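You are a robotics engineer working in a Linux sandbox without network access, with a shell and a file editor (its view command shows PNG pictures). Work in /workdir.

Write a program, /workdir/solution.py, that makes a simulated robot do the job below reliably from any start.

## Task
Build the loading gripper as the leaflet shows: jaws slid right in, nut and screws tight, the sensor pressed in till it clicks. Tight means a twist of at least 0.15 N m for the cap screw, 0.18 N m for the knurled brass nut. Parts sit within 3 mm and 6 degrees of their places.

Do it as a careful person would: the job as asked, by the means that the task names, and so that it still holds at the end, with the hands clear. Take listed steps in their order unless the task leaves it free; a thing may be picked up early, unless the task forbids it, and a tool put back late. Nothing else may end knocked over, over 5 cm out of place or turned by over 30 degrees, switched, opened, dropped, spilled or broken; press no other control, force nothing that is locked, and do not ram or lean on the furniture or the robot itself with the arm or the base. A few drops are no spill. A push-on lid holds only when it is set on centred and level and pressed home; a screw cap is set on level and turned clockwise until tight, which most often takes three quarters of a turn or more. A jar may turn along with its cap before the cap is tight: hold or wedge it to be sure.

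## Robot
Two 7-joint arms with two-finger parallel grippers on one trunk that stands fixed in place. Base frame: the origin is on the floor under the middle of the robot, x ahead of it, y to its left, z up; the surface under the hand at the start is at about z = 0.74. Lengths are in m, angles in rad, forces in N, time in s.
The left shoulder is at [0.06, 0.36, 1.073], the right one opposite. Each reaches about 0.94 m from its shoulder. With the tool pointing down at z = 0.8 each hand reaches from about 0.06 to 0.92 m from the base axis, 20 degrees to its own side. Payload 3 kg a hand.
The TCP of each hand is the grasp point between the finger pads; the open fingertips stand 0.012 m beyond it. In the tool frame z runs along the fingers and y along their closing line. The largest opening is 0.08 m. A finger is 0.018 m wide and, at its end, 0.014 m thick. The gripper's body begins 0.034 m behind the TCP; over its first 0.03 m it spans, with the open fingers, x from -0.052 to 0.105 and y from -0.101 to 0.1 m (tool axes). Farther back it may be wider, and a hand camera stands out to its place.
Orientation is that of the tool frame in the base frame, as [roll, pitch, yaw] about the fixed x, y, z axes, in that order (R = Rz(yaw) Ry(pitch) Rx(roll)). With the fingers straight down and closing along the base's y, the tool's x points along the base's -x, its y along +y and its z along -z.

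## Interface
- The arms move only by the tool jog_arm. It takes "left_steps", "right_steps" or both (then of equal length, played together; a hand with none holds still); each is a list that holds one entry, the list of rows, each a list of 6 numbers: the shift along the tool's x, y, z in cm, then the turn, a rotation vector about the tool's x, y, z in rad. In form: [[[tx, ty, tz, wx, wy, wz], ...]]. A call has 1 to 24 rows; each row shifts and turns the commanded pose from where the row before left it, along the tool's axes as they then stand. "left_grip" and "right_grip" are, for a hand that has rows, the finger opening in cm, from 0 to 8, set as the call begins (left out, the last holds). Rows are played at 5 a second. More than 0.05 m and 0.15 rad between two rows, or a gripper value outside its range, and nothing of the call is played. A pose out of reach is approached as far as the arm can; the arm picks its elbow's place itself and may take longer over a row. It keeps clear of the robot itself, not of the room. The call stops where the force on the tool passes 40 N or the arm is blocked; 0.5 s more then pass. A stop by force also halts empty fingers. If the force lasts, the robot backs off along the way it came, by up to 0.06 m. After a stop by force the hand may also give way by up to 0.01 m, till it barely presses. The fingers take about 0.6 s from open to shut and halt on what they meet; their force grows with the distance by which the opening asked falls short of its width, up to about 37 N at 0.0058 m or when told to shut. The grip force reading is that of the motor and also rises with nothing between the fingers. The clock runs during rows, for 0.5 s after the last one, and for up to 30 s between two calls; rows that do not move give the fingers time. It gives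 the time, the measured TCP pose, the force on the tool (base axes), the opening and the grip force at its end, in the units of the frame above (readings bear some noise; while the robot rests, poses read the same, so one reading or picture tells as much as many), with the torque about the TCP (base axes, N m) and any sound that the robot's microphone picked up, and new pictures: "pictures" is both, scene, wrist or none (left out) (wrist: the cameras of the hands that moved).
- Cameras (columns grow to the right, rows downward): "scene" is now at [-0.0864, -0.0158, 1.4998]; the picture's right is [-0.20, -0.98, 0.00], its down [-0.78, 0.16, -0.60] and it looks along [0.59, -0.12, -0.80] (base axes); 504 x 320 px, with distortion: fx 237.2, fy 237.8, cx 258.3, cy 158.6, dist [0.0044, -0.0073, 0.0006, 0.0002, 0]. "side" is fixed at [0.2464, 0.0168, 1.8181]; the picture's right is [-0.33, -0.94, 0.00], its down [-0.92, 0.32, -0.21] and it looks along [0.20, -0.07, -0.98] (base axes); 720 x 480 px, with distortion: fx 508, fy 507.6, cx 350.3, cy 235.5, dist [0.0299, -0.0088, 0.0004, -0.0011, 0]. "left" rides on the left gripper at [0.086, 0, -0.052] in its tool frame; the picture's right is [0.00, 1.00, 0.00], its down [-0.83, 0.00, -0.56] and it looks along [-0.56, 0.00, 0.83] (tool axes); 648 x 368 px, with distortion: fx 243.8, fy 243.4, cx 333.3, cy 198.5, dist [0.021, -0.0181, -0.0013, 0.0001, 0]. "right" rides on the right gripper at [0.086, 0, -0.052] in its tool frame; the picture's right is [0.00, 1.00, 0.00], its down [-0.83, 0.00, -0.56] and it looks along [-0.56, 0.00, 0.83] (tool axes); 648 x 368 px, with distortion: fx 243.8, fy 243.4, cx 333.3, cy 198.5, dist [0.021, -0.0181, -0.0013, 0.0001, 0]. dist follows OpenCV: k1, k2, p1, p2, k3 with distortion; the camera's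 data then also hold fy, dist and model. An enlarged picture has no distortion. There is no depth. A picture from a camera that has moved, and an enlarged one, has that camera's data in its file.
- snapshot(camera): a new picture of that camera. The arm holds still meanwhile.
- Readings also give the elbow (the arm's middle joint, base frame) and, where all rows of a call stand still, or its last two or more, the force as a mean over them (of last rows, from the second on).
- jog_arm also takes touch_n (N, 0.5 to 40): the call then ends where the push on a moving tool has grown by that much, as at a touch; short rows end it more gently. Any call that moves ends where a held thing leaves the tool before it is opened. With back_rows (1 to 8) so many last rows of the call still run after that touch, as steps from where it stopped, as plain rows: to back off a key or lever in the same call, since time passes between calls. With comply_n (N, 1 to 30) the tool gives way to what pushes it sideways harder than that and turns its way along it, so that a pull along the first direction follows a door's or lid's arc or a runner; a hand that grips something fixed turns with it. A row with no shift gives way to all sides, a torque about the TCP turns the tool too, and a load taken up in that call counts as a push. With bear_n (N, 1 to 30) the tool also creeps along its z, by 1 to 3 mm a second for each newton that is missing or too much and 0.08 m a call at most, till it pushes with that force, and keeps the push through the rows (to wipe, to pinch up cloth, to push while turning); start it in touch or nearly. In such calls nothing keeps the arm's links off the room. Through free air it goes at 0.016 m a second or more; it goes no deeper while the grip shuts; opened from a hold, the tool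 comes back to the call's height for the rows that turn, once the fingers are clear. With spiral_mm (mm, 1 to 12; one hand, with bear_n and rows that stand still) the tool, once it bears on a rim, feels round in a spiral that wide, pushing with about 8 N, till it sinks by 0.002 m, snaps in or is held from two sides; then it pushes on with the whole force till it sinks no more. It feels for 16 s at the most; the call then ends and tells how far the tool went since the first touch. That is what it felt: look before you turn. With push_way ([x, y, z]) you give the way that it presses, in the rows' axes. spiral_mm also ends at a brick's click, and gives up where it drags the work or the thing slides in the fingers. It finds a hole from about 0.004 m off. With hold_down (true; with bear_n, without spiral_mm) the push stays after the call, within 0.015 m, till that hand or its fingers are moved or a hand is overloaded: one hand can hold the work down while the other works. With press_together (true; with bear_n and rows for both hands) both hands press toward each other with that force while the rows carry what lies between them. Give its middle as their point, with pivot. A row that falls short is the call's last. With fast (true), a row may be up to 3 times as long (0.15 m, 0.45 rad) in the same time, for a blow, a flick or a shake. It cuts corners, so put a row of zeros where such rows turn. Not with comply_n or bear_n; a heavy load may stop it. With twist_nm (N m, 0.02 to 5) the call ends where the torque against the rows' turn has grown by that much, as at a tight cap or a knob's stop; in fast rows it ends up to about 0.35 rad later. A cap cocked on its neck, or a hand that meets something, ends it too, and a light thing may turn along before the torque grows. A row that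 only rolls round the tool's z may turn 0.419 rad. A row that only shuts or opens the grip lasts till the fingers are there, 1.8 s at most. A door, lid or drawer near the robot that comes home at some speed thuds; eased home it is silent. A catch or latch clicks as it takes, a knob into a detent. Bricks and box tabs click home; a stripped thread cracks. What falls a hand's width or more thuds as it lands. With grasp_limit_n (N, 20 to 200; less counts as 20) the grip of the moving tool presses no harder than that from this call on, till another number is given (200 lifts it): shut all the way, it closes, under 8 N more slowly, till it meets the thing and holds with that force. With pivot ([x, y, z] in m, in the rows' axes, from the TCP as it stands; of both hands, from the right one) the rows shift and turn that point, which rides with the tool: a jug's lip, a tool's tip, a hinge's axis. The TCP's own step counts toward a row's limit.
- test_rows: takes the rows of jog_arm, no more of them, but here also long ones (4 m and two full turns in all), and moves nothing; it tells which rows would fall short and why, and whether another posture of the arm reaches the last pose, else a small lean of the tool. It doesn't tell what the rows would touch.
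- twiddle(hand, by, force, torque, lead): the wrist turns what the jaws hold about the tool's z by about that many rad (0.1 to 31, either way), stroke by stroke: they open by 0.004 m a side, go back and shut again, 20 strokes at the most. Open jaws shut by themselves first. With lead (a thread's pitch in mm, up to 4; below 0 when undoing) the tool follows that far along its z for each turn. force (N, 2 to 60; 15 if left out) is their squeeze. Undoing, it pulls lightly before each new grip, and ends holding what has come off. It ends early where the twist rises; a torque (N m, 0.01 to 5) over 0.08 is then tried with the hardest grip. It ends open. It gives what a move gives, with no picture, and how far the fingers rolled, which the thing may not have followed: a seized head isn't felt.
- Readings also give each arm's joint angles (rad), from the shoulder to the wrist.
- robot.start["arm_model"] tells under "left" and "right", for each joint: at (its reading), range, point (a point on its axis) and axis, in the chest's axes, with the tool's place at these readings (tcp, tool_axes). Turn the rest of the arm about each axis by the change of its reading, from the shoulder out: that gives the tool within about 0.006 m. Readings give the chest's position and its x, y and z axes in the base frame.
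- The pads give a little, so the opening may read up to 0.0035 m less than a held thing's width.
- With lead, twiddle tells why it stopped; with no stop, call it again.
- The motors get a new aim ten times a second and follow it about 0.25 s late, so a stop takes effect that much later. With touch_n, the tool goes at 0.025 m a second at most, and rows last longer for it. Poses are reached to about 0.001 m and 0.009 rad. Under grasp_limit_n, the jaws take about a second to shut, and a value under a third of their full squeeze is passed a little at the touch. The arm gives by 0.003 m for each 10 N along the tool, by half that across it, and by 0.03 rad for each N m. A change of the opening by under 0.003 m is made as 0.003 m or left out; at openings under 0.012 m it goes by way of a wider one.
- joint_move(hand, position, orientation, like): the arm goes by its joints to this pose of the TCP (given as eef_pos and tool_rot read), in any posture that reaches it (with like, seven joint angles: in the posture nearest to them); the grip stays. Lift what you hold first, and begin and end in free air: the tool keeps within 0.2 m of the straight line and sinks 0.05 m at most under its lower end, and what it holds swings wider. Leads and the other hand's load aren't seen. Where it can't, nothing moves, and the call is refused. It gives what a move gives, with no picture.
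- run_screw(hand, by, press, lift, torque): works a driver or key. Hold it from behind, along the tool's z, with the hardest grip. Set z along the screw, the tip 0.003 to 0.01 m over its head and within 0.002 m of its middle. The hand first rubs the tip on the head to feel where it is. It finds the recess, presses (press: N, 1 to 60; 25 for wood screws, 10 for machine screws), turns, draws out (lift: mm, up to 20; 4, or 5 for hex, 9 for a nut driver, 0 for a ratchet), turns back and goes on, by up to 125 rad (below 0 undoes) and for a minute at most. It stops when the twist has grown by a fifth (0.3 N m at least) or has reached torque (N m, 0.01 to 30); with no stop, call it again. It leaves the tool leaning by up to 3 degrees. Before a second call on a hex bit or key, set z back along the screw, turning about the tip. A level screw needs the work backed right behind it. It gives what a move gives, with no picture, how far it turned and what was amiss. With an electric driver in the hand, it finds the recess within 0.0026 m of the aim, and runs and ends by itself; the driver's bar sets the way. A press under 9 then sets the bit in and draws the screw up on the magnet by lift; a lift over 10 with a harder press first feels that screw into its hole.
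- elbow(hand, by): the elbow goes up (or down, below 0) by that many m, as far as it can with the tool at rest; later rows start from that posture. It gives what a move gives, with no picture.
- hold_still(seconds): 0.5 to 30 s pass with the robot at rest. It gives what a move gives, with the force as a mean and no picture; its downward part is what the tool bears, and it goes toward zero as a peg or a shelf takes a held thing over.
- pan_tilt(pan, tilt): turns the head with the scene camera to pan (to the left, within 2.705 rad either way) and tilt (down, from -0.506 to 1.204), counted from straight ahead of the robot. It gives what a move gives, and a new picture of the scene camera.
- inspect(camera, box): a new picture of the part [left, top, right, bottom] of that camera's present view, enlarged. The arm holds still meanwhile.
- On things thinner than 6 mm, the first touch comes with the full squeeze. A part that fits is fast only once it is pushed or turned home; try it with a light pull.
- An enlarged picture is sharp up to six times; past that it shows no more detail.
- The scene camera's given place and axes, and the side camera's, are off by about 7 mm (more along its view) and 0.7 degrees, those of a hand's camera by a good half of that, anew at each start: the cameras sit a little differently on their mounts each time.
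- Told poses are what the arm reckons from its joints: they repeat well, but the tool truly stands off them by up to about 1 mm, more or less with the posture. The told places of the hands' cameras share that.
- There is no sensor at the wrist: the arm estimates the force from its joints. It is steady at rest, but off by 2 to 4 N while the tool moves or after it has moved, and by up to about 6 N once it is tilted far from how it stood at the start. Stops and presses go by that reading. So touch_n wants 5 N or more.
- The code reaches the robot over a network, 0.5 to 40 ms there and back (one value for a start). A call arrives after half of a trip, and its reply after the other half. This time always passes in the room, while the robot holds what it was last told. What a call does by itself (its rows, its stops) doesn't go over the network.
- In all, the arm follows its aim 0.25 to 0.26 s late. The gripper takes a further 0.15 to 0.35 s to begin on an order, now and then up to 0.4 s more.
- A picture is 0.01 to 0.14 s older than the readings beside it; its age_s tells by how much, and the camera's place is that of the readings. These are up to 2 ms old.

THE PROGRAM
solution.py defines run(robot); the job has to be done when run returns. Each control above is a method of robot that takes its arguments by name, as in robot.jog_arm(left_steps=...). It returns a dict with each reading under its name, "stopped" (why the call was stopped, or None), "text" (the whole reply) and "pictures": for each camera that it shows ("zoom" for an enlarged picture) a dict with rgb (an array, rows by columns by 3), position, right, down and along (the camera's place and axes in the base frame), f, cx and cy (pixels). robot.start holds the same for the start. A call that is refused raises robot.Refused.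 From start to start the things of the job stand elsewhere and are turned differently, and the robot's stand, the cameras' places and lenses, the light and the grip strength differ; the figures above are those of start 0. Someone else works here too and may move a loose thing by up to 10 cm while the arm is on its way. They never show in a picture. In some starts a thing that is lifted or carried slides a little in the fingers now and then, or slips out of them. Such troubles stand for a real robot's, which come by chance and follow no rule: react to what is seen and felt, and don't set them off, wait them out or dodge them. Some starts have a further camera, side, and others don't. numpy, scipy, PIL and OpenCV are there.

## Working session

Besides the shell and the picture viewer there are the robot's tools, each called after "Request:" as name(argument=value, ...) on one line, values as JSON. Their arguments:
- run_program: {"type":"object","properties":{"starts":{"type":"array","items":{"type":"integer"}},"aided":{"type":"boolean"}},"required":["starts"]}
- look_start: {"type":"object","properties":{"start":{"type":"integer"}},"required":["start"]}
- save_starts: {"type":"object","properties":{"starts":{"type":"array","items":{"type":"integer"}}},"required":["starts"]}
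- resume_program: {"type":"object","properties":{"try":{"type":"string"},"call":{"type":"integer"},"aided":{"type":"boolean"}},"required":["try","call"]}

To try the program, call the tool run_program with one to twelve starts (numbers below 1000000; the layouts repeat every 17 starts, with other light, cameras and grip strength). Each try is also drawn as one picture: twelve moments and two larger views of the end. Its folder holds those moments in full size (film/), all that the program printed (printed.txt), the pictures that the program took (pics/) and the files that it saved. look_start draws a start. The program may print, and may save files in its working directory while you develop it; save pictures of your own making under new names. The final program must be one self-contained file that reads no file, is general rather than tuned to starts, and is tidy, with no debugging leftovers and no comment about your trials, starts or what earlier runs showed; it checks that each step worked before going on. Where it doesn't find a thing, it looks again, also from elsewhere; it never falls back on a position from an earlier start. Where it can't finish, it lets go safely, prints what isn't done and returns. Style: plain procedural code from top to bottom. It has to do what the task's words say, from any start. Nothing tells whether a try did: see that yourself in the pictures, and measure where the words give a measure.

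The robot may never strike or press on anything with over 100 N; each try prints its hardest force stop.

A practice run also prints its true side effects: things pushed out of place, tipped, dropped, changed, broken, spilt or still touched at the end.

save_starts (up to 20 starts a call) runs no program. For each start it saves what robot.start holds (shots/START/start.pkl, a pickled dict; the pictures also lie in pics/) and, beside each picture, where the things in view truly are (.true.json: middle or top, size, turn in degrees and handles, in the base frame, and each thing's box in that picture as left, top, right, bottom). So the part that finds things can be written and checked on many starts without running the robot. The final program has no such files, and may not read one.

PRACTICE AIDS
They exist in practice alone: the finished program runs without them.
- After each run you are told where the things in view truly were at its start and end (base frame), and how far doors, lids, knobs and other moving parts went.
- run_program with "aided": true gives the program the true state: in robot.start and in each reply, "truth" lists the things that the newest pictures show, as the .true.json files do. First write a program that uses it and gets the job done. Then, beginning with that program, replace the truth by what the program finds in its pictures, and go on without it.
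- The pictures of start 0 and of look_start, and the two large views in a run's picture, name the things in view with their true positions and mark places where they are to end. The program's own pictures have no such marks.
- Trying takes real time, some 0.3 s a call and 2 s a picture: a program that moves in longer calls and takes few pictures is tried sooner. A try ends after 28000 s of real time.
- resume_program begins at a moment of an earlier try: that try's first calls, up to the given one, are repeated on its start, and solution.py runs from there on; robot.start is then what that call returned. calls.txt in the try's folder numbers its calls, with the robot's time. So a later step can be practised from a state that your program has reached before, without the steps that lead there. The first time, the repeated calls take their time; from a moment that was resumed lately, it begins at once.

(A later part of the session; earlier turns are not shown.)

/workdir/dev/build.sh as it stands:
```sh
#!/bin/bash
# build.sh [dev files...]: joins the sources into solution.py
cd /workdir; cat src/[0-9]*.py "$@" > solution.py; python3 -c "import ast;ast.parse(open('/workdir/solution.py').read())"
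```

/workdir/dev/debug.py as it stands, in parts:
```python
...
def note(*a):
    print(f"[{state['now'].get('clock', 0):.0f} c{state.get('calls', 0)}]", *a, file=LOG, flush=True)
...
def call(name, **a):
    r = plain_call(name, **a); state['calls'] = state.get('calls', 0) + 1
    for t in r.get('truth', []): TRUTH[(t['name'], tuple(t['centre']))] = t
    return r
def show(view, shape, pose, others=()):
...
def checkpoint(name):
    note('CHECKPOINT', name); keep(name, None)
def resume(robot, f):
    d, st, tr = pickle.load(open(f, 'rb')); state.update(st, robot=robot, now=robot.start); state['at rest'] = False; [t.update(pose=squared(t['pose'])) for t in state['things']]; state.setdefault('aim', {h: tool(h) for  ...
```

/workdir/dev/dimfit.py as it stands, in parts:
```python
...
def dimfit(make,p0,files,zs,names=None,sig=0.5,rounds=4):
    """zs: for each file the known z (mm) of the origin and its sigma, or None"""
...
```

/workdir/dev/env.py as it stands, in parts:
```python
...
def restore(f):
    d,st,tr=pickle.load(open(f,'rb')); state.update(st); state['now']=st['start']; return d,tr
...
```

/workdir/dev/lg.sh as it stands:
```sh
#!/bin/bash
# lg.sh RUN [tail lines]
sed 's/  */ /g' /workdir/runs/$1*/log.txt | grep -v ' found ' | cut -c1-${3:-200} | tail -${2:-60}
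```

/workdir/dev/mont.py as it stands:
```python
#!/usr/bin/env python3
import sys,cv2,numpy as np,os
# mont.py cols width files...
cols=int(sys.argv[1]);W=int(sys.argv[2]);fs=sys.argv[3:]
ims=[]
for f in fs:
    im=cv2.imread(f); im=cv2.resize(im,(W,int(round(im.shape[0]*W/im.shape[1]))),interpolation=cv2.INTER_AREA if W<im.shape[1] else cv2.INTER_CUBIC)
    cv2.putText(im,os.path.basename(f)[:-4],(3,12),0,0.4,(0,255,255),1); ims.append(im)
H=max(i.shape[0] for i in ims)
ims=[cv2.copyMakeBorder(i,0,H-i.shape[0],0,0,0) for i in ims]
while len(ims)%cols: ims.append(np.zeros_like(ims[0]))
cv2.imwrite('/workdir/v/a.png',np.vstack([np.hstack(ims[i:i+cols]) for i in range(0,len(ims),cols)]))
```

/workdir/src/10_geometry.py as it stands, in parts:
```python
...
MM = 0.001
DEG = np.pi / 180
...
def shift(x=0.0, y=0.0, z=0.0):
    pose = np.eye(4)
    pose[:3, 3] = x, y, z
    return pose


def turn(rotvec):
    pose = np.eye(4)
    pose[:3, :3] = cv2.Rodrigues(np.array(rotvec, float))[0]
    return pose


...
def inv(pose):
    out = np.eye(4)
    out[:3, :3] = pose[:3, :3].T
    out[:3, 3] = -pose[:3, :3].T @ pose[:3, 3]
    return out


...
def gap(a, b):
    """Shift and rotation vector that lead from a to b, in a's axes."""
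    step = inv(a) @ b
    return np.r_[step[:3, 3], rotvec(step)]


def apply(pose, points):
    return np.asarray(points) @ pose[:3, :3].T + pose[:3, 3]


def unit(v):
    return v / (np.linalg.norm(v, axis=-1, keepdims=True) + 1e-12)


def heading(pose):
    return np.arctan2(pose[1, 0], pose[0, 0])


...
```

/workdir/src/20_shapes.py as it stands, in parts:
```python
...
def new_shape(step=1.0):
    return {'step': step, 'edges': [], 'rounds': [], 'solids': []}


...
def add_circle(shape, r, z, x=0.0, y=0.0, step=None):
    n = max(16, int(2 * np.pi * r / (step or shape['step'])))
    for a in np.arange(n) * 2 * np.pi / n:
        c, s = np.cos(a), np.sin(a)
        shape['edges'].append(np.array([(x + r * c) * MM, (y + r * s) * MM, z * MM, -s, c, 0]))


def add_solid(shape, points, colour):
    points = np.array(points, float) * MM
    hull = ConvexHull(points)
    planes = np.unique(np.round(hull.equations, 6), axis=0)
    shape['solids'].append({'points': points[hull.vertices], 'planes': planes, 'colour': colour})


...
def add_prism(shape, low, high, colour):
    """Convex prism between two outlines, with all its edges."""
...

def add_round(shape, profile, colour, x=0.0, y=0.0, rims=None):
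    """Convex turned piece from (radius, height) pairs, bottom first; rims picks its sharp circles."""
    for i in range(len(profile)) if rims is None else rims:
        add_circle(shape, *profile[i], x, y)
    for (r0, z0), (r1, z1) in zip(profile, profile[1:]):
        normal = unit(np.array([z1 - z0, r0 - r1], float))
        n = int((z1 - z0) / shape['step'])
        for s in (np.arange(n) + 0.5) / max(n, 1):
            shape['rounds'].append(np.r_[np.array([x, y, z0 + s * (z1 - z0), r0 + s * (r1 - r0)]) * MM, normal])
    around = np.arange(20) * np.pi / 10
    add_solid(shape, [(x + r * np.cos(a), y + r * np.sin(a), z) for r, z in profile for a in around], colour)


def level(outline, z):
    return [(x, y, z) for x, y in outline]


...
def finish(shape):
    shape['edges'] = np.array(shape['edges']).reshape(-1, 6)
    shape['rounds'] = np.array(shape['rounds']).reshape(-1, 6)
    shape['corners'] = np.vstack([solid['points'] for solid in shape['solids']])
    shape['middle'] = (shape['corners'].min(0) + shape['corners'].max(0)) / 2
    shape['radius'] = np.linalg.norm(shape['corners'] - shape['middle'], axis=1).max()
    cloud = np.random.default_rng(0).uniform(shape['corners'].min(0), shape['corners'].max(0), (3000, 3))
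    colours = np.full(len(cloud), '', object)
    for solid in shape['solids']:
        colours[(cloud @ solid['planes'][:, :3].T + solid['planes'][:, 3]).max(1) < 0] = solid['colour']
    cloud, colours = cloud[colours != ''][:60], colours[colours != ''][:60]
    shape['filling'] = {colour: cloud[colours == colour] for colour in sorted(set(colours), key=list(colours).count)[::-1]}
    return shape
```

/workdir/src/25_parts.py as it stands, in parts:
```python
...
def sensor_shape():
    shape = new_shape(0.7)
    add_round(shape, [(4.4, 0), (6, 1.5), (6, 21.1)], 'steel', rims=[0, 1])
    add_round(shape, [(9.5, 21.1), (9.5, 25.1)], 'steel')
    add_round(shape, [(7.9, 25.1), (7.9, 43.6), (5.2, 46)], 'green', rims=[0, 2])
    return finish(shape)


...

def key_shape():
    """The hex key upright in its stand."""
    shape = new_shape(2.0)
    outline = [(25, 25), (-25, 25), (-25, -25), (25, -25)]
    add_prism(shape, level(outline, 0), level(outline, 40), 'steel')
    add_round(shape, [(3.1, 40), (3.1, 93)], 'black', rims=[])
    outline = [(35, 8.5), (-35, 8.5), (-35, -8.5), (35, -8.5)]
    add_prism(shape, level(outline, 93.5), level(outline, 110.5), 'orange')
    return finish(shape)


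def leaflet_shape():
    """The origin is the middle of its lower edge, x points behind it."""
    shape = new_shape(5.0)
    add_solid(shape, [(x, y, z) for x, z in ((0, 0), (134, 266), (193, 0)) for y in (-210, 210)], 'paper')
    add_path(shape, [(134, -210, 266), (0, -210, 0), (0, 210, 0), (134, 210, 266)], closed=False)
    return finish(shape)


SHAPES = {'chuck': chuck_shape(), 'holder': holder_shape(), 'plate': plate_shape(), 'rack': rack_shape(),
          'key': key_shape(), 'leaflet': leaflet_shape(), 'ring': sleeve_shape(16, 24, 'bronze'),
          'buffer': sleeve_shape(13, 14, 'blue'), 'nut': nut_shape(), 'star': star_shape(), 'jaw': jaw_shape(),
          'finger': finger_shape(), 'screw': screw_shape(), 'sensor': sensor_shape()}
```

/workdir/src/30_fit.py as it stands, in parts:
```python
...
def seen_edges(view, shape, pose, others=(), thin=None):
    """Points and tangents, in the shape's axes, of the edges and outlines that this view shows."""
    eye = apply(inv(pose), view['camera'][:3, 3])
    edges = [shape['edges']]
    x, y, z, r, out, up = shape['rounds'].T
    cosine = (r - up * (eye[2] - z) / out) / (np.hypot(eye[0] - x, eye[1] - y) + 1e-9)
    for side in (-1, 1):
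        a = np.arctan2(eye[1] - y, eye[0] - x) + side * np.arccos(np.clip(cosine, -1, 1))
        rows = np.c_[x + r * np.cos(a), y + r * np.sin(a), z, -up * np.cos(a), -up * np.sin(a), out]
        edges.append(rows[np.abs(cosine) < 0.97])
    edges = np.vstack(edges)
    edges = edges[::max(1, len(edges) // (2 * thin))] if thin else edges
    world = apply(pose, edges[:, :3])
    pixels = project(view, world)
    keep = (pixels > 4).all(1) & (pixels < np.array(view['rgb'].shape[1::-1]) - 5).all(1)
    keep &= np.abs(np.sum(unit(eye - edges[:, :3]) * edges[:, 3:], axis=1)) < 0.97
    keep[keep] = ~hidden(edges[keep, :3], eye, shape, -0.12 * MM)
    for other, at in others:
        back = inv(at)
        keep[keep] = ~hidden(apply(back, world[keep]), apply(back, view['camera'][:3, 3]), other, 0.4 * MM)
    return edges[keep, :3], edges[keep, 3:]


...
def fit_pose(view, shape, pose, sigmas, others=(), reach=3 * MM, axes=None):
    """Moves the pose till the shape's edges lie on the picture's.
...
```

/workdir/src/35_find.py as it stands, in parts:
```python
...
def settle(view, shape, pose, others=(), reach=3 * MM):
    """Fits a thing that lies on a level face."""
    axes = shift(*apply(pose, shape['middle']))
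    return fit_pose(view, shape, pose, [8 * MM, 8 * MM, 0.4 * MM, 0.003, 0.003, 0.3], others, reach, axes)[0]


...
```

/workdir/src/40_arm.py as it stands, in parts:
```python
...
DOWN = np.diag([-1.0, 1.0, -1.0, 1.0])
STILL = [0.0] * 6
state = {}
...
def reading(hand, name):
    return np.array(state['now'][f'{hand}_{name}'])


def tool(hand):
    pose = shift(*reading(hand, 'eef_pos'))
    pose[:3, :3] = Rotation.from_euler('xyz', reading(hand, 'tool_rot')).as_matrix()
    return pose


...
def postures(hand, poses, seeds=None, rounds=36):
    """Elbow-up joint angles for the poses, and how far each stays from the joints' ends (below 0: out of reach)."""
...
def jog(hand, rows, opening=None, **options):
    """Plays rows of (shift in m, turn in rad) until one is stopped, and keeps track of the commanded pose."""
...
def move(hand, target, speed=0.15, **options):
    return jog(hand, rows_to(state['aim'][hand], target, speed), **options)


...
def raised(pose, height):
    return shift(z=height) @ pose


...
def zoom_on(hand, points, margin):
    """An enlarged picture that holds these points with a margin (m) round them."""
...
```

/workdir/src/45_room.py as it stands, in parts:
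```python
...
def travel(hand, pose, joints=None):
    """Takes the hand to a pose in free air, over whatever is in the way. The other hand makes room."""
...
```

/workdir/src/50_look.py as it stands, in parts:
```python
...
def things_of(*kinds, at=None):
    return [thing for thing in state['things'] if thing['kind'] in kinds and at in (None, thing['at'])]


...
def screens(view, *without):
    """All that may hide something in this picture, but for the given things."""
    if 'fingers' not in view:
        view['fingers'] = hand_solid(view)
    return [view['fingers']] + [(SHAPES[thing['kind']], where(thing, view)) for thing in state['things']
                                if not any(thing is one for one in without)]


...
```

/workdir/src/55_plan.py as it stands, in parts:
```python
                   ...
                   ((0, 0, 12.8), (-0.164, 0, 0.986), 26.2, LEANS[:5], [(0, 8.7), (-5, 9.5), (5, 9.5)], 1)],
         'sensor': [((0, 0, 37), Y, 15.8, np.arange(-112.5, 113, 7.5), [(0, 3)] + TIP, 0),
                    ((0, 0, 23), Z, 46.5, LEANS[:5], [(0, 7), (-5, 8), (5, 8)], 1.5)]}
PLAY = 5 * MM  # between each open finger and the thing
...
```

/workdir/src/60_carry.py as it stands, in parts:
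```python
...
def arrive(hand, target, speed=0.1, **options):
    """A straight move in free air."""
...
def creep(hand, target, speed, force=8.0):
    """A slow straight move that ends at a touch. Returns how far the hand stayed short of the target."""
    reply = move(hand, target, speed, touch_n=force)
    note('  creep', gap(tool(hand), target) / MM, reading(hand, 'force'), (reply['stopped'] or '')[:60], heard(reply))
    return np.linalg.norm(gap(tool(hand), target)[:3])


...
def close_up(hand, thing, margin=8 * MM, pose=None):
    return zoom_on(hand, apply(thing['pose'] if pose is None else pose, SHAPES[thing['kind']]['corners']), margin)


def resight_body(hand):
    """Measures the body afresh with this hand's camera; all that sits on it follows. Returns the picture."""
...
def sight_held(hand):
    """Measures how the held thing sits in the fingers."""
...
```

View /workdir/v/a.png

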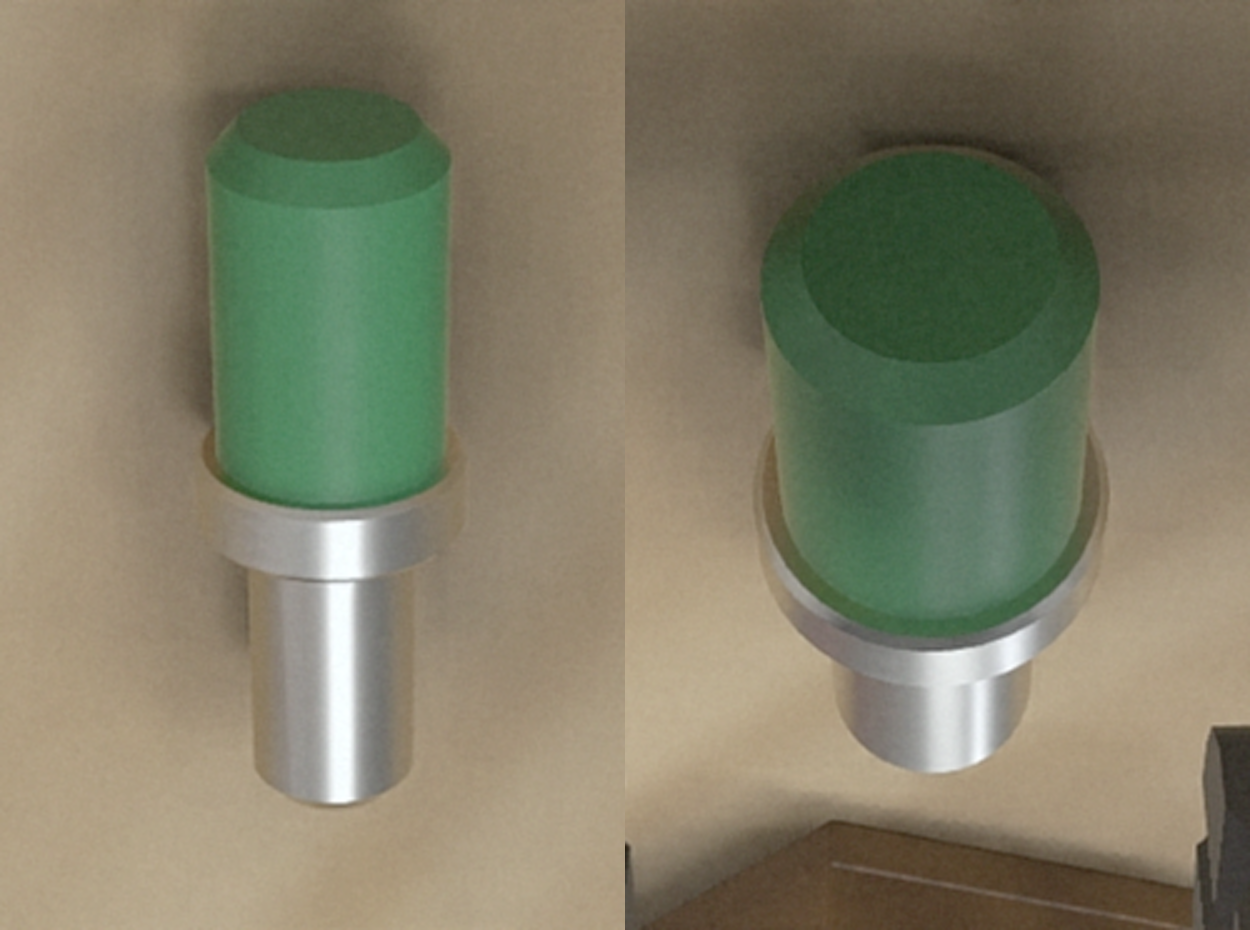

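```bash
cd /workdir; cat > /tmp/t.py <<'E'
exec(open('/workdir/dev/dimfit.py').read())
restore('/workdir/runs/029_start0/c8.pkl')
def make(r0,z0,rs,zf,zg,ch,rc,zc,rt):
    shape = new_shape(0.5)
    add_round(shape, [(r0, 0), (rs, z0), (rs, zf)], 'steel', rims=[0, 1])
    add_round(shape, [(9.5, zf), (9.5, zg-ch),(9.5-ch,zg)], 'steel')
    add_round(shape, [(rc, zg), (rc, zc), (rt, 46)], 'green')
    return finish(shape)
p=dimfit(make,[4.5,1.5,6,20.5,25,.6,8,43,6],[f'/workdir/runs/029_start0/s{n}.pkl' for n in ('0490','0493')],[None,None],sig=1,rounds=6)
E
python3 /tmp/t.py
```

```text
[ 4.64  1.36  6.   20.39 24.96  0.54  7.98 43.95  5.99] rms 0.212
  0490 [ 552.6 -479.4  750.2] was [ 553.1 -480.3  751.9] in tool [ 23.7   1.2 182.5] 0.88
  0493 [ 552.9 -479.9  751.1] was [ 552.7 -479.5  751.2] in tool [-27.    0.3  42.3] 0.92
```

View /workdir/v/a.png

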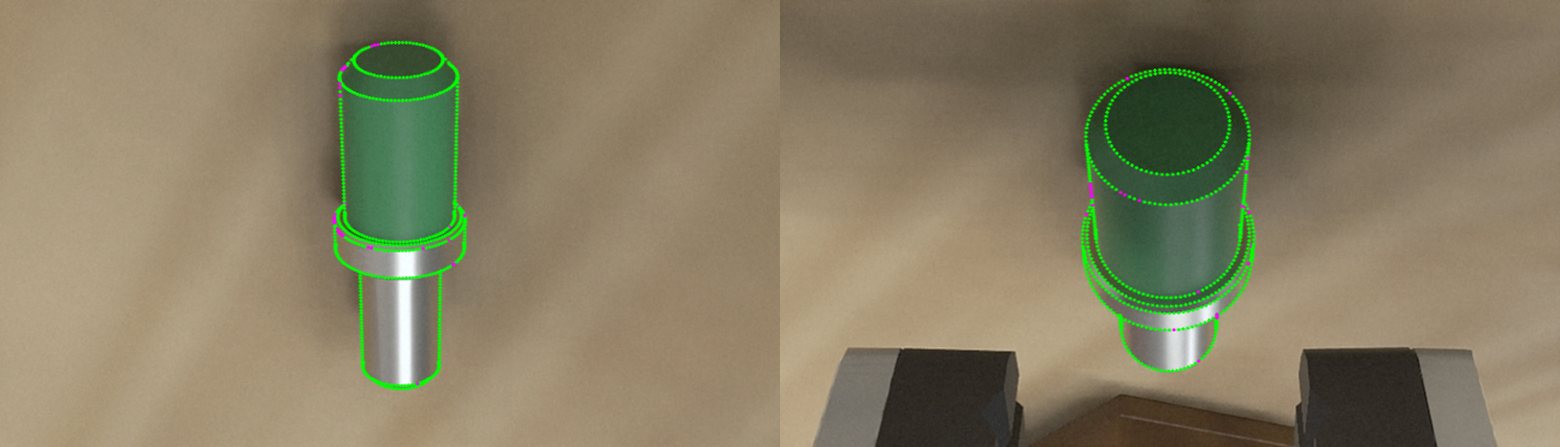

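```bash
cd /workdir; python3 - <<'E'
s=open('src/25_parts.py').read()
a=s.index("    add_round(shape, [(4.4, 0), (6, 1.5)"); b=s.index("    return finish(shape)",a)
s=s[:a]+'''    add_round(shape, [(4.6, 0), (6, 1.4), (6, 20)], 'steel', rims=[0, 1])
    add_round(shape, [(9, 20), (9.5, 20.5), (9.5, 24.5), (9, 25)], 'steel')
    add_round(shape, [(8, 25), (8, 44), (6, 46)], 'green')
'''+s[b:]
open('src/25_parts.py','w').write(s)
s=open('src/55_plan.py').read()
s=s.replace("Y, 15.8,","Y, 16,").replace("Z, 46.5,","Z, 46,")
open('src/55_plan.py','w').write(s)
E
cat > dev/e6.py <<'E'
def say(tag,h,r):
    note(tag,(tool(h)[:3,3]/MM).round(1),round(heading(tool(h))/DEG),'F',reading(h,'force'),'T',reading(h,'torque'),'w',reading(h,'width'),reading(h,'grip_force'),
         [l for l in r['text'].splitlines() if not l.startswith(('left_','right_','chest','head','clock','left j','right j'))])
def run(robot):
    resume(robot,'/workdir/runs/023_start0/c8.pkl'); state['calls']=313
    try:
        k=things_of('key')[0]; hand='right'; sh=SHAPES['key']
        def look():
            view=close_up(hand,k,4*MM); k['pose']=settle(view,sh,k['pose']); show(view,sh,k['pose']); note(k['pose'][:3,3],heading(k['pose'])/DEG)
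        for yaw,tilt,back,up in ((0,55,0.06,0.13),(-60,45,0.05,0.13),(0,0,0,0.17)):
            travel(hand,shift(*k['pose'][:3,3])@turn(Z*yaw*DEG)@shift(-back,0,up)@turn(-Y*tilt*DEG)@DOWN if tilt==0 else shift(*k['pose'][:3,3])@turn(Z*yaw*DEG)@shift(-back-.06,0,up)@turn(-Y*0.3)@DOWN@turn(Z*0))
            look()
        G=max((k['pose']@turn(Z*a)@shift(z=0.104)@DOWN for a in (0,np.pi)),key=lambda P:postures(hand,P[None])[1][0]); loc=inv(k['pose'])@G
        travel(hand,raised(G,0.05)); look(); G=k['pose']@loc
        arrive(hand,raised(G,0.025),opening=0.03); creep(hand,G,0.01); say('grip',hand,jog(hand,[STILL],0))
        say('lift',hand,move(hand,raised(G,0.06),0.03)); state['held'][hand]=(k,inv(loc))
        def raw(pts,m): view=zoom_on(hand,pts,m); show(view,sh,raised(k['pose'],1))
        raw(apply(tool(hand),[(0,0,0),(0,0,0.11)]),0.02)
        raw(apply(tool(hand),[(0,0,0.095)]),0.01)
        raw(apply(k['pose'],[(0,0,0.04)]),0.035)
        say('aside',hand,move(hand,raised(G,0.06)@shift(-0.04),0.05))
        raw(apply(k['pose'],[(0,0,0.04)]),0.035)
        say('aside',hand,move(hand,raised(G,0.06)@shift(-0.07,0.02),0.05))
        raw(apply(k['pose'],[(0,0,0.04)]),0.01)
        raw(apply(tool(hand),[(0,0,0.095)]),0.01)
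        checkpoint('c8')
    except Trouble as e: note('TROUBLE',e); print(e)
E
dev/build.sh dev/debug.py dev/e6.py
```

```text
(no output)
```

Request:
resume_program(try="023_start0", call=313)

```text
start 0: the program ran to its end; ended at 553 s after 28 calls; force stops 0; side effects: gripper key is still touched; picture: runs/030_start0/film.png
truly, at the start (base frame, m): base jaw middle [0.61, 0.056, 0.757], turned 103.0 degrees; gripper finger middle [0.346, 0.01, 0.765], turned -73.0 degrees; base jaw middle [0.527, 0.054, 0.757], turned 45.0 degrees; gripper finger middle [0.441, 0.242, 0.765], turned -120.0 degrees; base jaw middle [0.513, 0.163, 0.757], turned -36.0 degrees; gripper finger middle [0.522, 0.292, 0.765], turned -138.0 degrees; bronze ring middle [0.522, -0.184, 0.752], turned 47.0 degrees; blue buffer middle [0.384, 0.171, 0.747], turned -87.0 degrees; pusher star middle [0.42, -0.188, 0.747], turned -148.0 degrees; cap screw middle [0.588, -0.203, 0.745], turned 140.0 degrees; cap screw middle [0.414, -0.303, 0.745], turned 37.0 degrees; cap screw middle [0.562, -0.339, 0.745], turned 153.0 degrees; knurled brass nut middle [0.442, -0.463, 0.746], turned 117.0 degrees; green sensor middle [0.565, -0.5, 0.749], turned 10.0 degrees; cross-handled hex key middle [0.652, -0.345, 0.798], turned -83.0 degrees; screw rack middle [0.51, -0.34, 0.754], turned -90.0 degrees
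truly, at the end (base frame, m): base jaw middle [0.582, -0.034, 0.813], turned 60.0 degrees; gripper finger middle [0.581, -0.108, 0.848], turned -60.0 degrees; base jaw middle [0.518, -0.07, 0.813], turned -180.0 degrees; gripper finger middle [0.583, -0.032, 0.848], turned 60.0 degrees; base jaw middle [0.58, -0.106, 0.813], turned -60.0 degrees; gripper finger middle [0.516, -0.069, 0.848], turned 180.0 degrees; bronze ring middle [0.56, -0.07, 0.808], turned 176.0 degrees; blue buffer middle [0.56, -0.07, 0.827], turned -43.0 degrees; pusher star middle [0.555, -0.079, 0.84], turned 150.0 degrees; cap screw middle [0.588, -0.203, 0.745], turned 140.0 degrees; cap screw middle [0.585, -0.028, 0.835], turned 75.0 degrees; cap screw middle [0.562, -0.339, 0.745], turned 153.0 degrees; knurled brass nut middle [0.56, -0.07, 0.853], turned -99.0 degrees; green sensor middle [0.565, -0.5, 0.749], turned 10.0 degrees; cross-handled hex key middle [0.624, -0.279, 0.858], turned -83.0 degrees; key stand middle [0.652, -0.345, 0.76], turned -83.0 degrees
```

```bash
cd /workdir; dev/lg.sh 030 80 300; python3 dev/mont.py 3 560 runs/030_start0/s*.jpg
```

```text
[527 c317] [ 0.652 -0.345 0.739] 97.42451226639447
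[531 c320] [ 0.652 -0.346 0.739] 97.32134403446248
[535 c323] [ 0.652 -0.345 0.739] 97.2029851629635
[540 c326] [ 0.652 -0.345 0.739] 97.23628750753878
[540 c327] arrive 0 [ 0.571 0.028 0.281 4.795 -1.822 -0.503]
[544 c328] creep [ 0.534 0.324 0.482 6.795 -1.822 -0.505] [0.9 0.6 0.5] 
[545 c329] grip [ 652.4 -344.2 843.3] -83 F [0.8 0.7 0.6] T [-0.16 0.09 0.04] w 0.0177 36.8 []
[547 c330] lift [ 651.9 -343.9 902.9] -83 F [ 0.1 2. -1.4] T [-0.27 0.01 -0.13] w 0.0177 37.2 []
[550 c335] aside [ 647.7 -305. 903.5] -83 F [ 0.2 1.2 -0.3] T [-0.2 0.02 -0.08] w 0.0177 36.5 []
[552 c338] aside [ 623.9 -277.9 903.1] -83 F [ 0.9 -1.1 -2. ] T [ 0.1 0.09 -0.02] w 0.0177 36.7 []
[553 c341] CHECKPOINT c8
```

View /workdir/v/a.png

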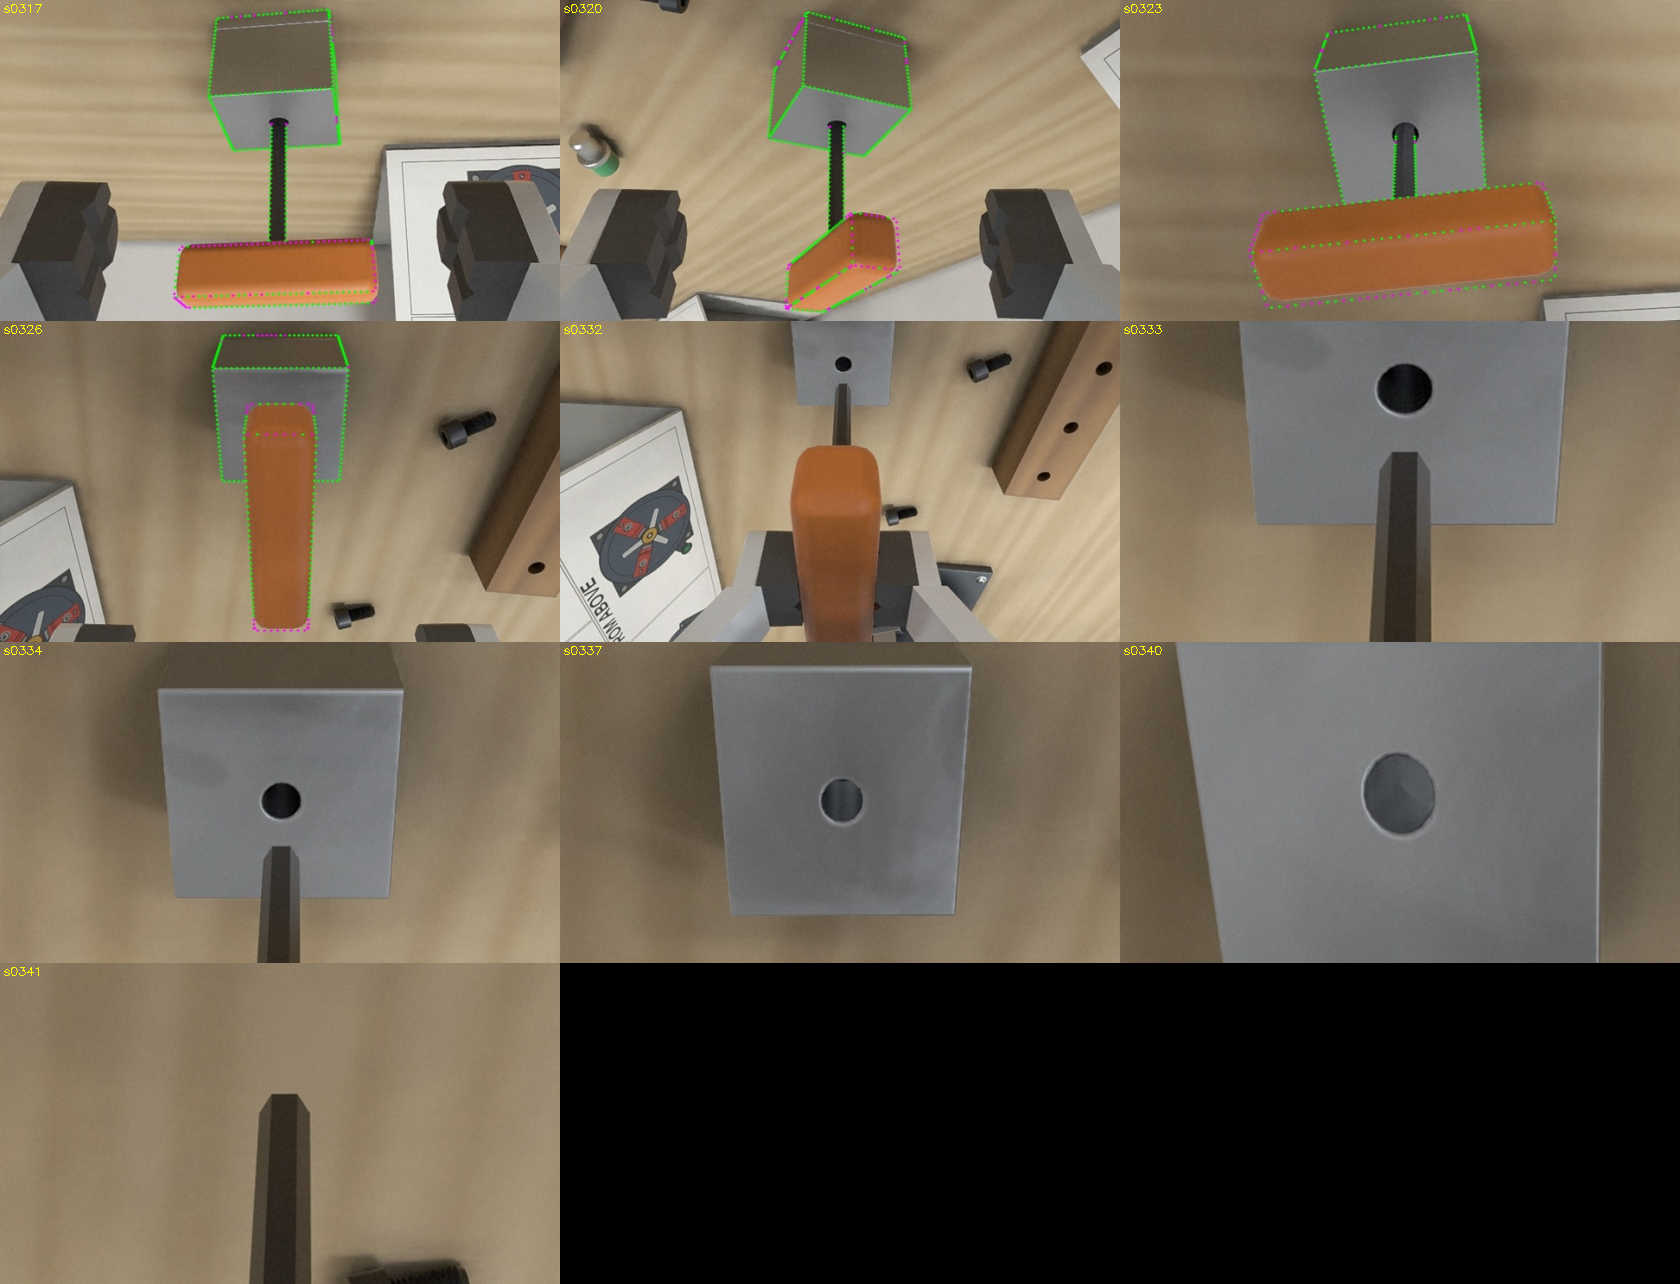

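```bash
cd /workdir; python3 - <<'E'
s=open('src/20_shapes.py').read()
a=s.index("    for (r0, z0), (r1, z1) in zip(profile"); b=s.index("    around = np.arange(20)")
s=s[:a]+'''    for (r0, z0), (r1, z1) in zip(profile, profile[1:]):
        add_cone(shape, (x, y, z0), (x, y, z1), r0, r1)
'''+s[b:]
s=s.replace('''def add_round(''','''def add_cone(shape, a, b, r0, r1):
    """The outline of a round face between two points on its axis."""
    a, b = np.array(a, float), np.array(b, float)
    length = np.linalg.norm(b - a)
    n = int(length / shape['step'])
    for s in (np.arange(n) + 0.5) / max(n, 1):
        shape['rounds'].append(np.r_[(a + s * (b - a)) * MM, unit(b - a), (r0 + s * (r1 - r0)) * MM, (r0 - r1) / length])


def add_round(''')
s=s.replace("shape['rounds'] = np.array(shape['rounds']).reshape(-1, 6)","shape['rounds'] = np.array(shape['rounds']).reshape(-1, 8)")
open('src/20_shapes.py','w').write(s)
s=open('src/30_fit.py').read()
a=s.index("    x, y, z, r, out, up = shape['rounds'].T"); b=s.index("    edges = np.vstack(edges)")
s=s[:a]+'''    centre, axis, radius, taper = np.split(shape['rounds'], [3, 6, 7], axis=1)
    height = np.sum((eye - centre) * axis, axis=1, keepdims=True)
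    facing = eye - centre - height * axis
    cosine = (radius - taper * height) / (np.linalg.norm(facing, axis=1, keepdims=True) + 1e-9)
    for side in (-1, 1):
        out = cosine * unit(facing) + side * np.sqrt(np.maximum(1 - cosine ** 2, 0)) * np.cross(axis, unit(facing))
        edges.append(np.c_[centre + radius * out, unit(axis - taper * out)][np.abs(cosine[:, 0]) < 0.97])
'''+s[b:]
open('src/30_fit.py','w').write(s)
E
cat > /tmp/t.py <<'E'
exec(open('/workdir/dev/dimfit.py').read())
restore('/workdir/runs/030_start0/c8.pkl')
def addkey(shape,L,Wd,z0,z1,r,rs,dz=0):
    outline=[(rs*np.sin(a),rs*np.cos(a)) for a in np.arange(6)*60*DEG]
    add_prism(shape,level(outline,dz),level(outline,z0+dz),'black')
    C=np.array([(x,y,z) for x in (r-L,L-r) for y in (r-Wd,Wd-r) for z in (z0+r+dz,z1-r+dz)])
    for i,a in enumerate(C):
        for b in C[:i]:
            if np.sum(a!=b)==1: add_cone(shape,a,b,r,r)
    ball=r*unit(np.array([(x,y,z) for x in (-1,0,1) for y in (-1,0,1) for z in (-1,0,1)],float))
    add_solid(shape,(C[:,None]+ball).reshape(-1,3),'orange')
def make(L,Wd,z0,z1,r,rs,rh,hs):
    shape=new_shape(0.7); addkey(shape,L,Wd,z0,z1,r,rs,6)
    outline = [(25, 25), (-25, 25), (-25, -25), (25, -25)]
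    add_prism(shape, level(outline, 0), level(outline, hs), 'steel'); add_circle(shape,rh,hs,step=.4)
    return finish(shape)
F=[f'/workdir/runs/030_start0/s{n}.pkl' for n in ('0317','0320','0323','0326')]
p=dimfit(make,[36,9,87,105,4,3.4,4.3,40],F,[(740,.5)]*4,sig=1,rounds=5)
E
python3 /tmp/t.py
```

```text
[ 35.7    8.84  85.68 105.27   4.5    3.39   4.26  39.85] rms 0.259
  0317 [ 652.7 -344.9  739.3] was [ 652.3 -344.9  739.3] in tool [-76.9  -1.6 160.1] 0.84
  0320 [ 652.2 -345.6  739.6] was [ 652.5 -346.   739.1] in tool [-67.   -0.9 156.9] 0.84
  0323 [ 652.2 -345.4  739.6] was [ 652.2 -345.5  739.1] in tool [  0.7   1.1 169.2] 0.73
  0326 [ 652.5 -344.4  738.9] was [ 652.4 -344.6  738.8] in tool [ -0.9   0.2 154.3] 0.88
```

View /workdir/v/a.png

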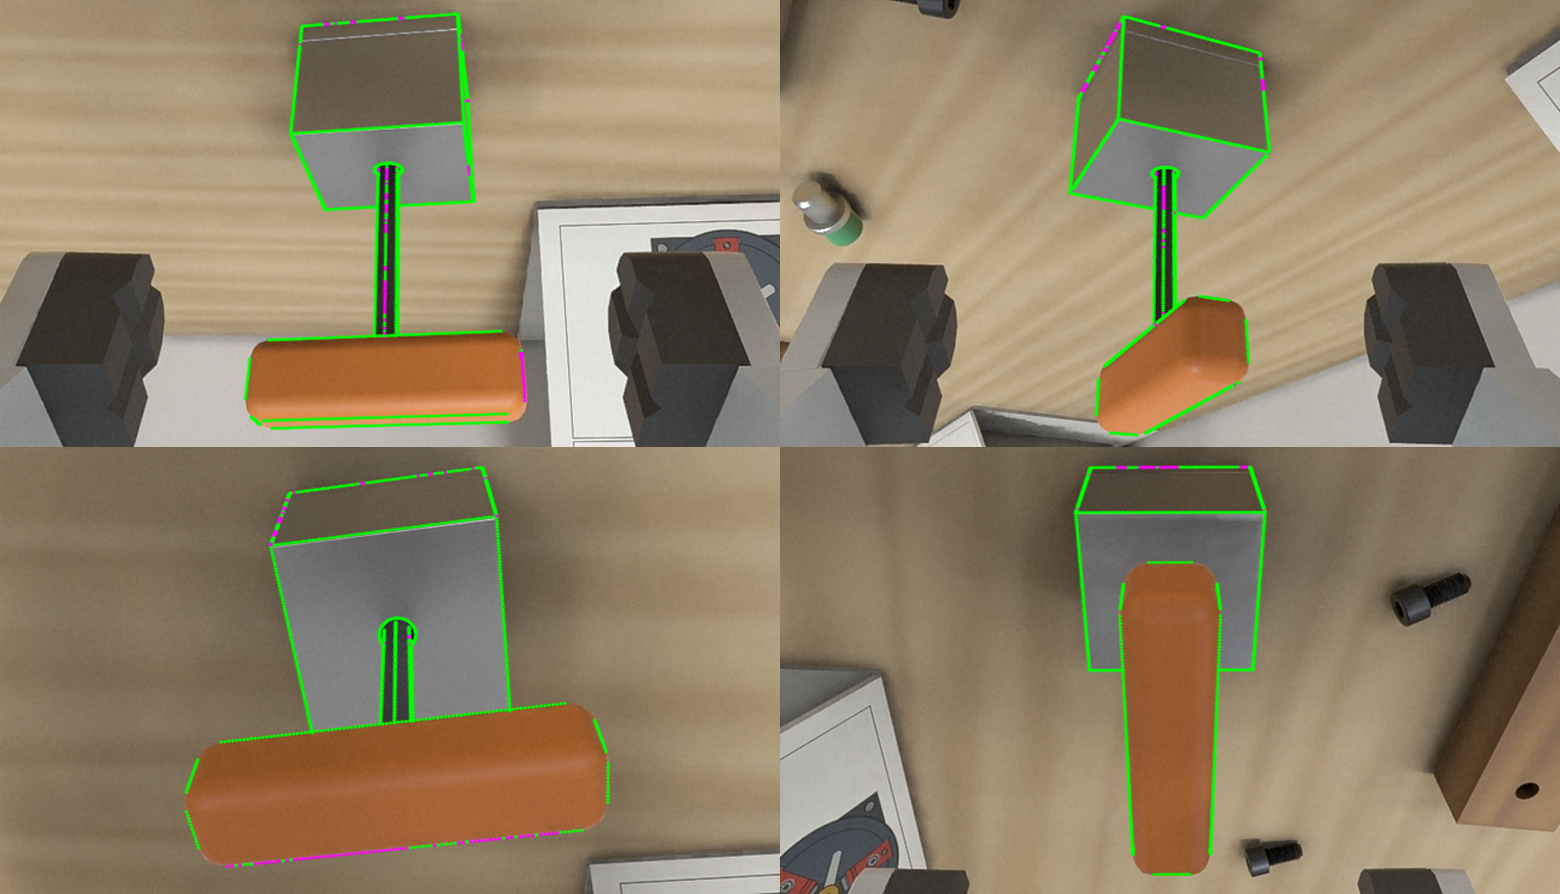

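```bash
cd /workdir; python3 - <<'E'
s=open('src/25_parts.py').read()
a=s.index("def key_shape"); b=s.index("def leaflet_shape")
s=s[:a]+'''KEY_SEAT = 6


def add_key(shape, tip):
    outline = [(3.4 * np.sin(a), 3.4 * np.cos(a)) for a in np.arange(6) * 60 * DEG]
    add_prism(shape, level(outline, tip), level(outline, tip + 85.6), 'black')
    cores = np.array([(x, y, tip + z) for x in (-31.2, 31.2) for y in (-4.3, 4.3) for z in (90.2, 100.6)])
    for i, a in enumerate(cores):
        for b in cores[:i]:
            if np.sum(a != b) == 1:
                add_cone(shape, a, b, 4.6, 4.6)
    ball = 4.6 * unit(np.array([(x, y, z) for x in (-1, 0, 1) for y in (-1, 0, 1) for z in (-1, 0, 1)], float))
    add_solid(shape, (cores[:, None] + ball).reshape(-1, 3), 'orange')


def key_shape():
    """The hex key; the origin is its tip, x runs along its handle."""
    shape = new_shape(0.8)
    add_key(shape, 0)
    return finish(shape)


def stand_shape(with_key):
    shape = new_shape(1.5)
    outline = [(25, 25), (-25, 25), (-25, -25), (25, -25)]
    add_prism(shape, level(outline, 0), level(outline, 40), 'steel')
    add_circle(shape, 4.26, 40, step=0.6)
    if with_key:
        add_key(shape, KEY_SEAT)
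    return finish(shape)


'''+s[b:]
s=s.replace("""          'key': key_shape(), 'leaflet': leaflet_shape(), 'ring'""","""          'key': key_shape(), 'stand': stand_shape(False), 'stand with key': stand_shape(True),
          'leaflet': leaflet_shape(), 'ring'""")
open('src/25_parts.py','w').write(s)
E
cat > dev/e6.py <<'E'
def say(tag,h,r):
    note(tag,(tool(h)[:3,3]/MM).round(1),round(heading(tool(h))/DEG),'lean',round(np.arccos(min(1,-tool(h)[2,2]))/DEG,1),'F',reading(h,'force'),'T',reading(h,'torque'),'w',reading(h,'width'),reading(h,'grip_force'),
         [l for l in r['text'].splitlines() if not l.startswith(('left_','right_','chest','head','clock','left j','right j'))],
         [k for k in r if not k.startswith(('left_','right_','chest','head','clock'))])
def run(robot):
    resume(robot,'/workdir/runs/030_start0/c8.pkl'); state['calls']=341
    try:
        k=things_of('key')[0]; hand='right'
        stand={'kind':'stand','pose':k['pose'],'at':'table'}; state['things'].append(stand); k['at']='hand'; k.pop('patch')
        state['held'][hand]=(k,state['held'][hand][1]@shift(z=6*MM))
        sight_held(hand); note('hold',state['held'][hand][1])
        f=things_of('finger')[0]; th=things_of('screw',at='fitted')[0]
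        head=shift(*apply(th['pose'],(0,0,25*MM)))
        travel(hand,raised(head@turn(Z*0.5)@DOWN,0.098+0.045))
        resight_body(hand)
        def look():
            view=close_up(hand,f,4*MM); others=screens(view,f)
            seen=fit_pose(view,SHAPES['finger'],f['pose'],[1*MM,1*MM,0.5*MM,0.002,0.002,0.02],others,2*MM)[0]
            note('finger',gap(f['pose'],seen)/MM); th['pose']=seen@inv(f['pose'])@th['pose']; f['pose']=seen
            others=screens(view,th)
            seen=fit_pose(view,SHAPES['screw'],th['pose'],[.3*MM,.3*MM,3*MM,0.002,0.002,0.002],others,8*MM)[0]; show(view,SHAPES['screw'],seen,others)
            th['pose']=seen; note('screw',gap(f['pose'],seen)/MM)
        look()
        tip=state['held'][hand][1][:3,3]
        arrive(hand,shift(*apply(th['pose'],(0,0,30*MM)))@turn(Z*0.5)@DOWN@shift(*-tip),0.04)
        for i in range(2):
            r=call('run_screw',hand=hand,by=60,press=10,lift=5,torque=0.4); say('run',hand,r); state['aim'][hand]=tool(hand)
            sight_held(hand); look()
            if r['stopped']: break
        checkpoint('c8')
    except Trouble as e: note('TROUBLE',e); print(e)
E
dev/build.sh dev/debug.py dev/e6.py
```

```text
(no output)
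```

Request:
resume_program(try="030_start0", call=341)

```text
start 0: the program ran to its end; ended at 673 s after 16 calls; force stops 0; side effects: gripper key is still touched; picture: runs/031_start0/film.png
truly, at the start (base frame, m): base jaw middle [0.61, 0.056, 0.757], turned 103.0 degrees; gripper finger middle [0.346, 0.01, 0.765], turned -73.0 degrees; base jaw middle [0.527, 0.054, 0.757], turned 45.0 degrees; gripper finger middle [0.441, 0.242, 0.765], turned -120.0 degrees; base jaw middle [0.513, 0.163, 0.757], turned -36.0 degrees; gripper finger middle [0.522, 0.292, 0.765], turned -138.0 degrees; bronze ring middle [0.522, -0.184, 0.752], turned 47.0 degrees; blue buffer middle [0.384, 0.171, 0.747], turned -87.0 degrees; pusher star middle [0.42, -0.188, 0.747], turned -148.0 degrees; cap screw middle [0.588, -0.203, 0.745], turned 140.0 degrees; cap screw middle [0.414, -0.303, 0.745], turned 37.0 degrees; cap screw middle [0.562, -0.339, 0.745], turned 153.0 degrees; knurled brass nut middle [0.442, -0.463, 0.746], turned 117.0 degrees; green sensor middle [0.565, -0.5, 0.749], turned 10.0 degrees; cross-handled hex key middle [0.652, -0.345, 0.798], turned -83.0 degrees; screw rack middle [0.51, -0.34, 0.754], turned -90.0 degrees
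truly, at the end (base frame, m): base jaw middle [0.581, -0.033, 0.813], turned 61.0 degrees; gripper finger middle [0.581, -0.108, 0.848], turned -60.0 degrees; base jaw middle [0.518, -0.07, 0.813], turned -180.0 degrees; gripper finger middle [0.582, -0.031, 0.848], turned 61.0 degrees; base jaw middle [0.58, -0.106, 0.813], turned -60.0 degrees; gripper finger middle [0.516, -0.069, 0.848], turned 180.0 degrees; bronze ring middle [0.56, -0.07, 0.808], turned 176.0 degrees; blue buffer middle [0.56, -0.07, 0.827], turned -43.0 degrees; pusher star middle [0.555, -0.079, 0.84], turned 150.0 degrees; cap screw middle [0.588, -0.203, 0.745], turned 140.0 degrees; cap screw middle [0.584, -0.028, 0.829], turned -60.0 degrees; cap screw middle [0.562, -0.339, 0.745], turned 153.0 degrees; knurled brass nut middle [0.56, -0.07, 0.853], turned -99.0 degrees; green sensor middle [0.565, -0.5, 0.749], turned 10.0 degrees; cross-handled hex key middle [0.584, -0.027, 0.896], turned 124.0 degrees; leaflet middle [0.834, -0.066, 0.873], turned -86.0 degrees
```

```bash
cd /workdir; dev/lg.sh 031 80 700; python3 dev/mont.py 3 480 runs/031_start0/s*.jpg
```

```text
[554 c343] held [ 0.984 -0.198 -0.348 -6.433 -8.502 -2.104] 0.92 0.92 17.7
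[554 c343] hold [[-1. 0.002 0.008 0. ]
 [ 0.002 1. -0.006 0. ]
 [-0.009 -0.006 -1. 0.098]
 [ 0. 0. 0. 1. ]]
[560 c347] body [ 0.595 0.491 -1.464 0.404 0.202 -16.594] 0.93
[560 c348] finger [ 0.508 0.873 -0.504 0.079 -4.05 29.213]
[560 c348] screw [ 0.452 -0.161 -1.738 4.427 8.787 -3141.531]
[562 c349] arrive 0 [ 0.374 -0.068 0.083 -0.593 0.001 4.593]
[625 c350] run [584.1 -28. 943.1] 126 lean 0.4 F [ 0.5 -0.6 -0.7] T [-0.02 0.03 -0.19] w 0.0177 37.0 ['turned: 11.065'] ['stopped', 'text', 'turned', 'pictures']
[626 c352] held [ 0.212 -0.061 0.165 1.867 5.943 -0.549] 0.88 0.88 17.7
[626 c353] finger [-0.085 0.687 0.066 -0.17 -1.188 11.815]
[626 c353] screw [ -0.084 -0.002 -3.373 5.486 8.845 -3141.531]
[672 c354] run [583.8 -27.7 940.8] 123 lean 0.6 F [ 0.4 1.3 -1.6] T [-0.31 0.15 -0.14] w 0.0177 37.4 ['turned: 14.975'] ['stopped', 'text', 'turned', 'pictures']
[673 c356] held [ 0.245 -0.004 0.082 -0.402 0.076 -0.127] 0.87 0.87 17.7
[673 c357] finger [ 0.05 0.143 0.159 0.058 -0.315 0.999]
[673 c357] screw [ -0.031 -0.167 -6.366 5.335 9.13 -3141.53 ]
[673 c357] CHECKPOINT c8
```

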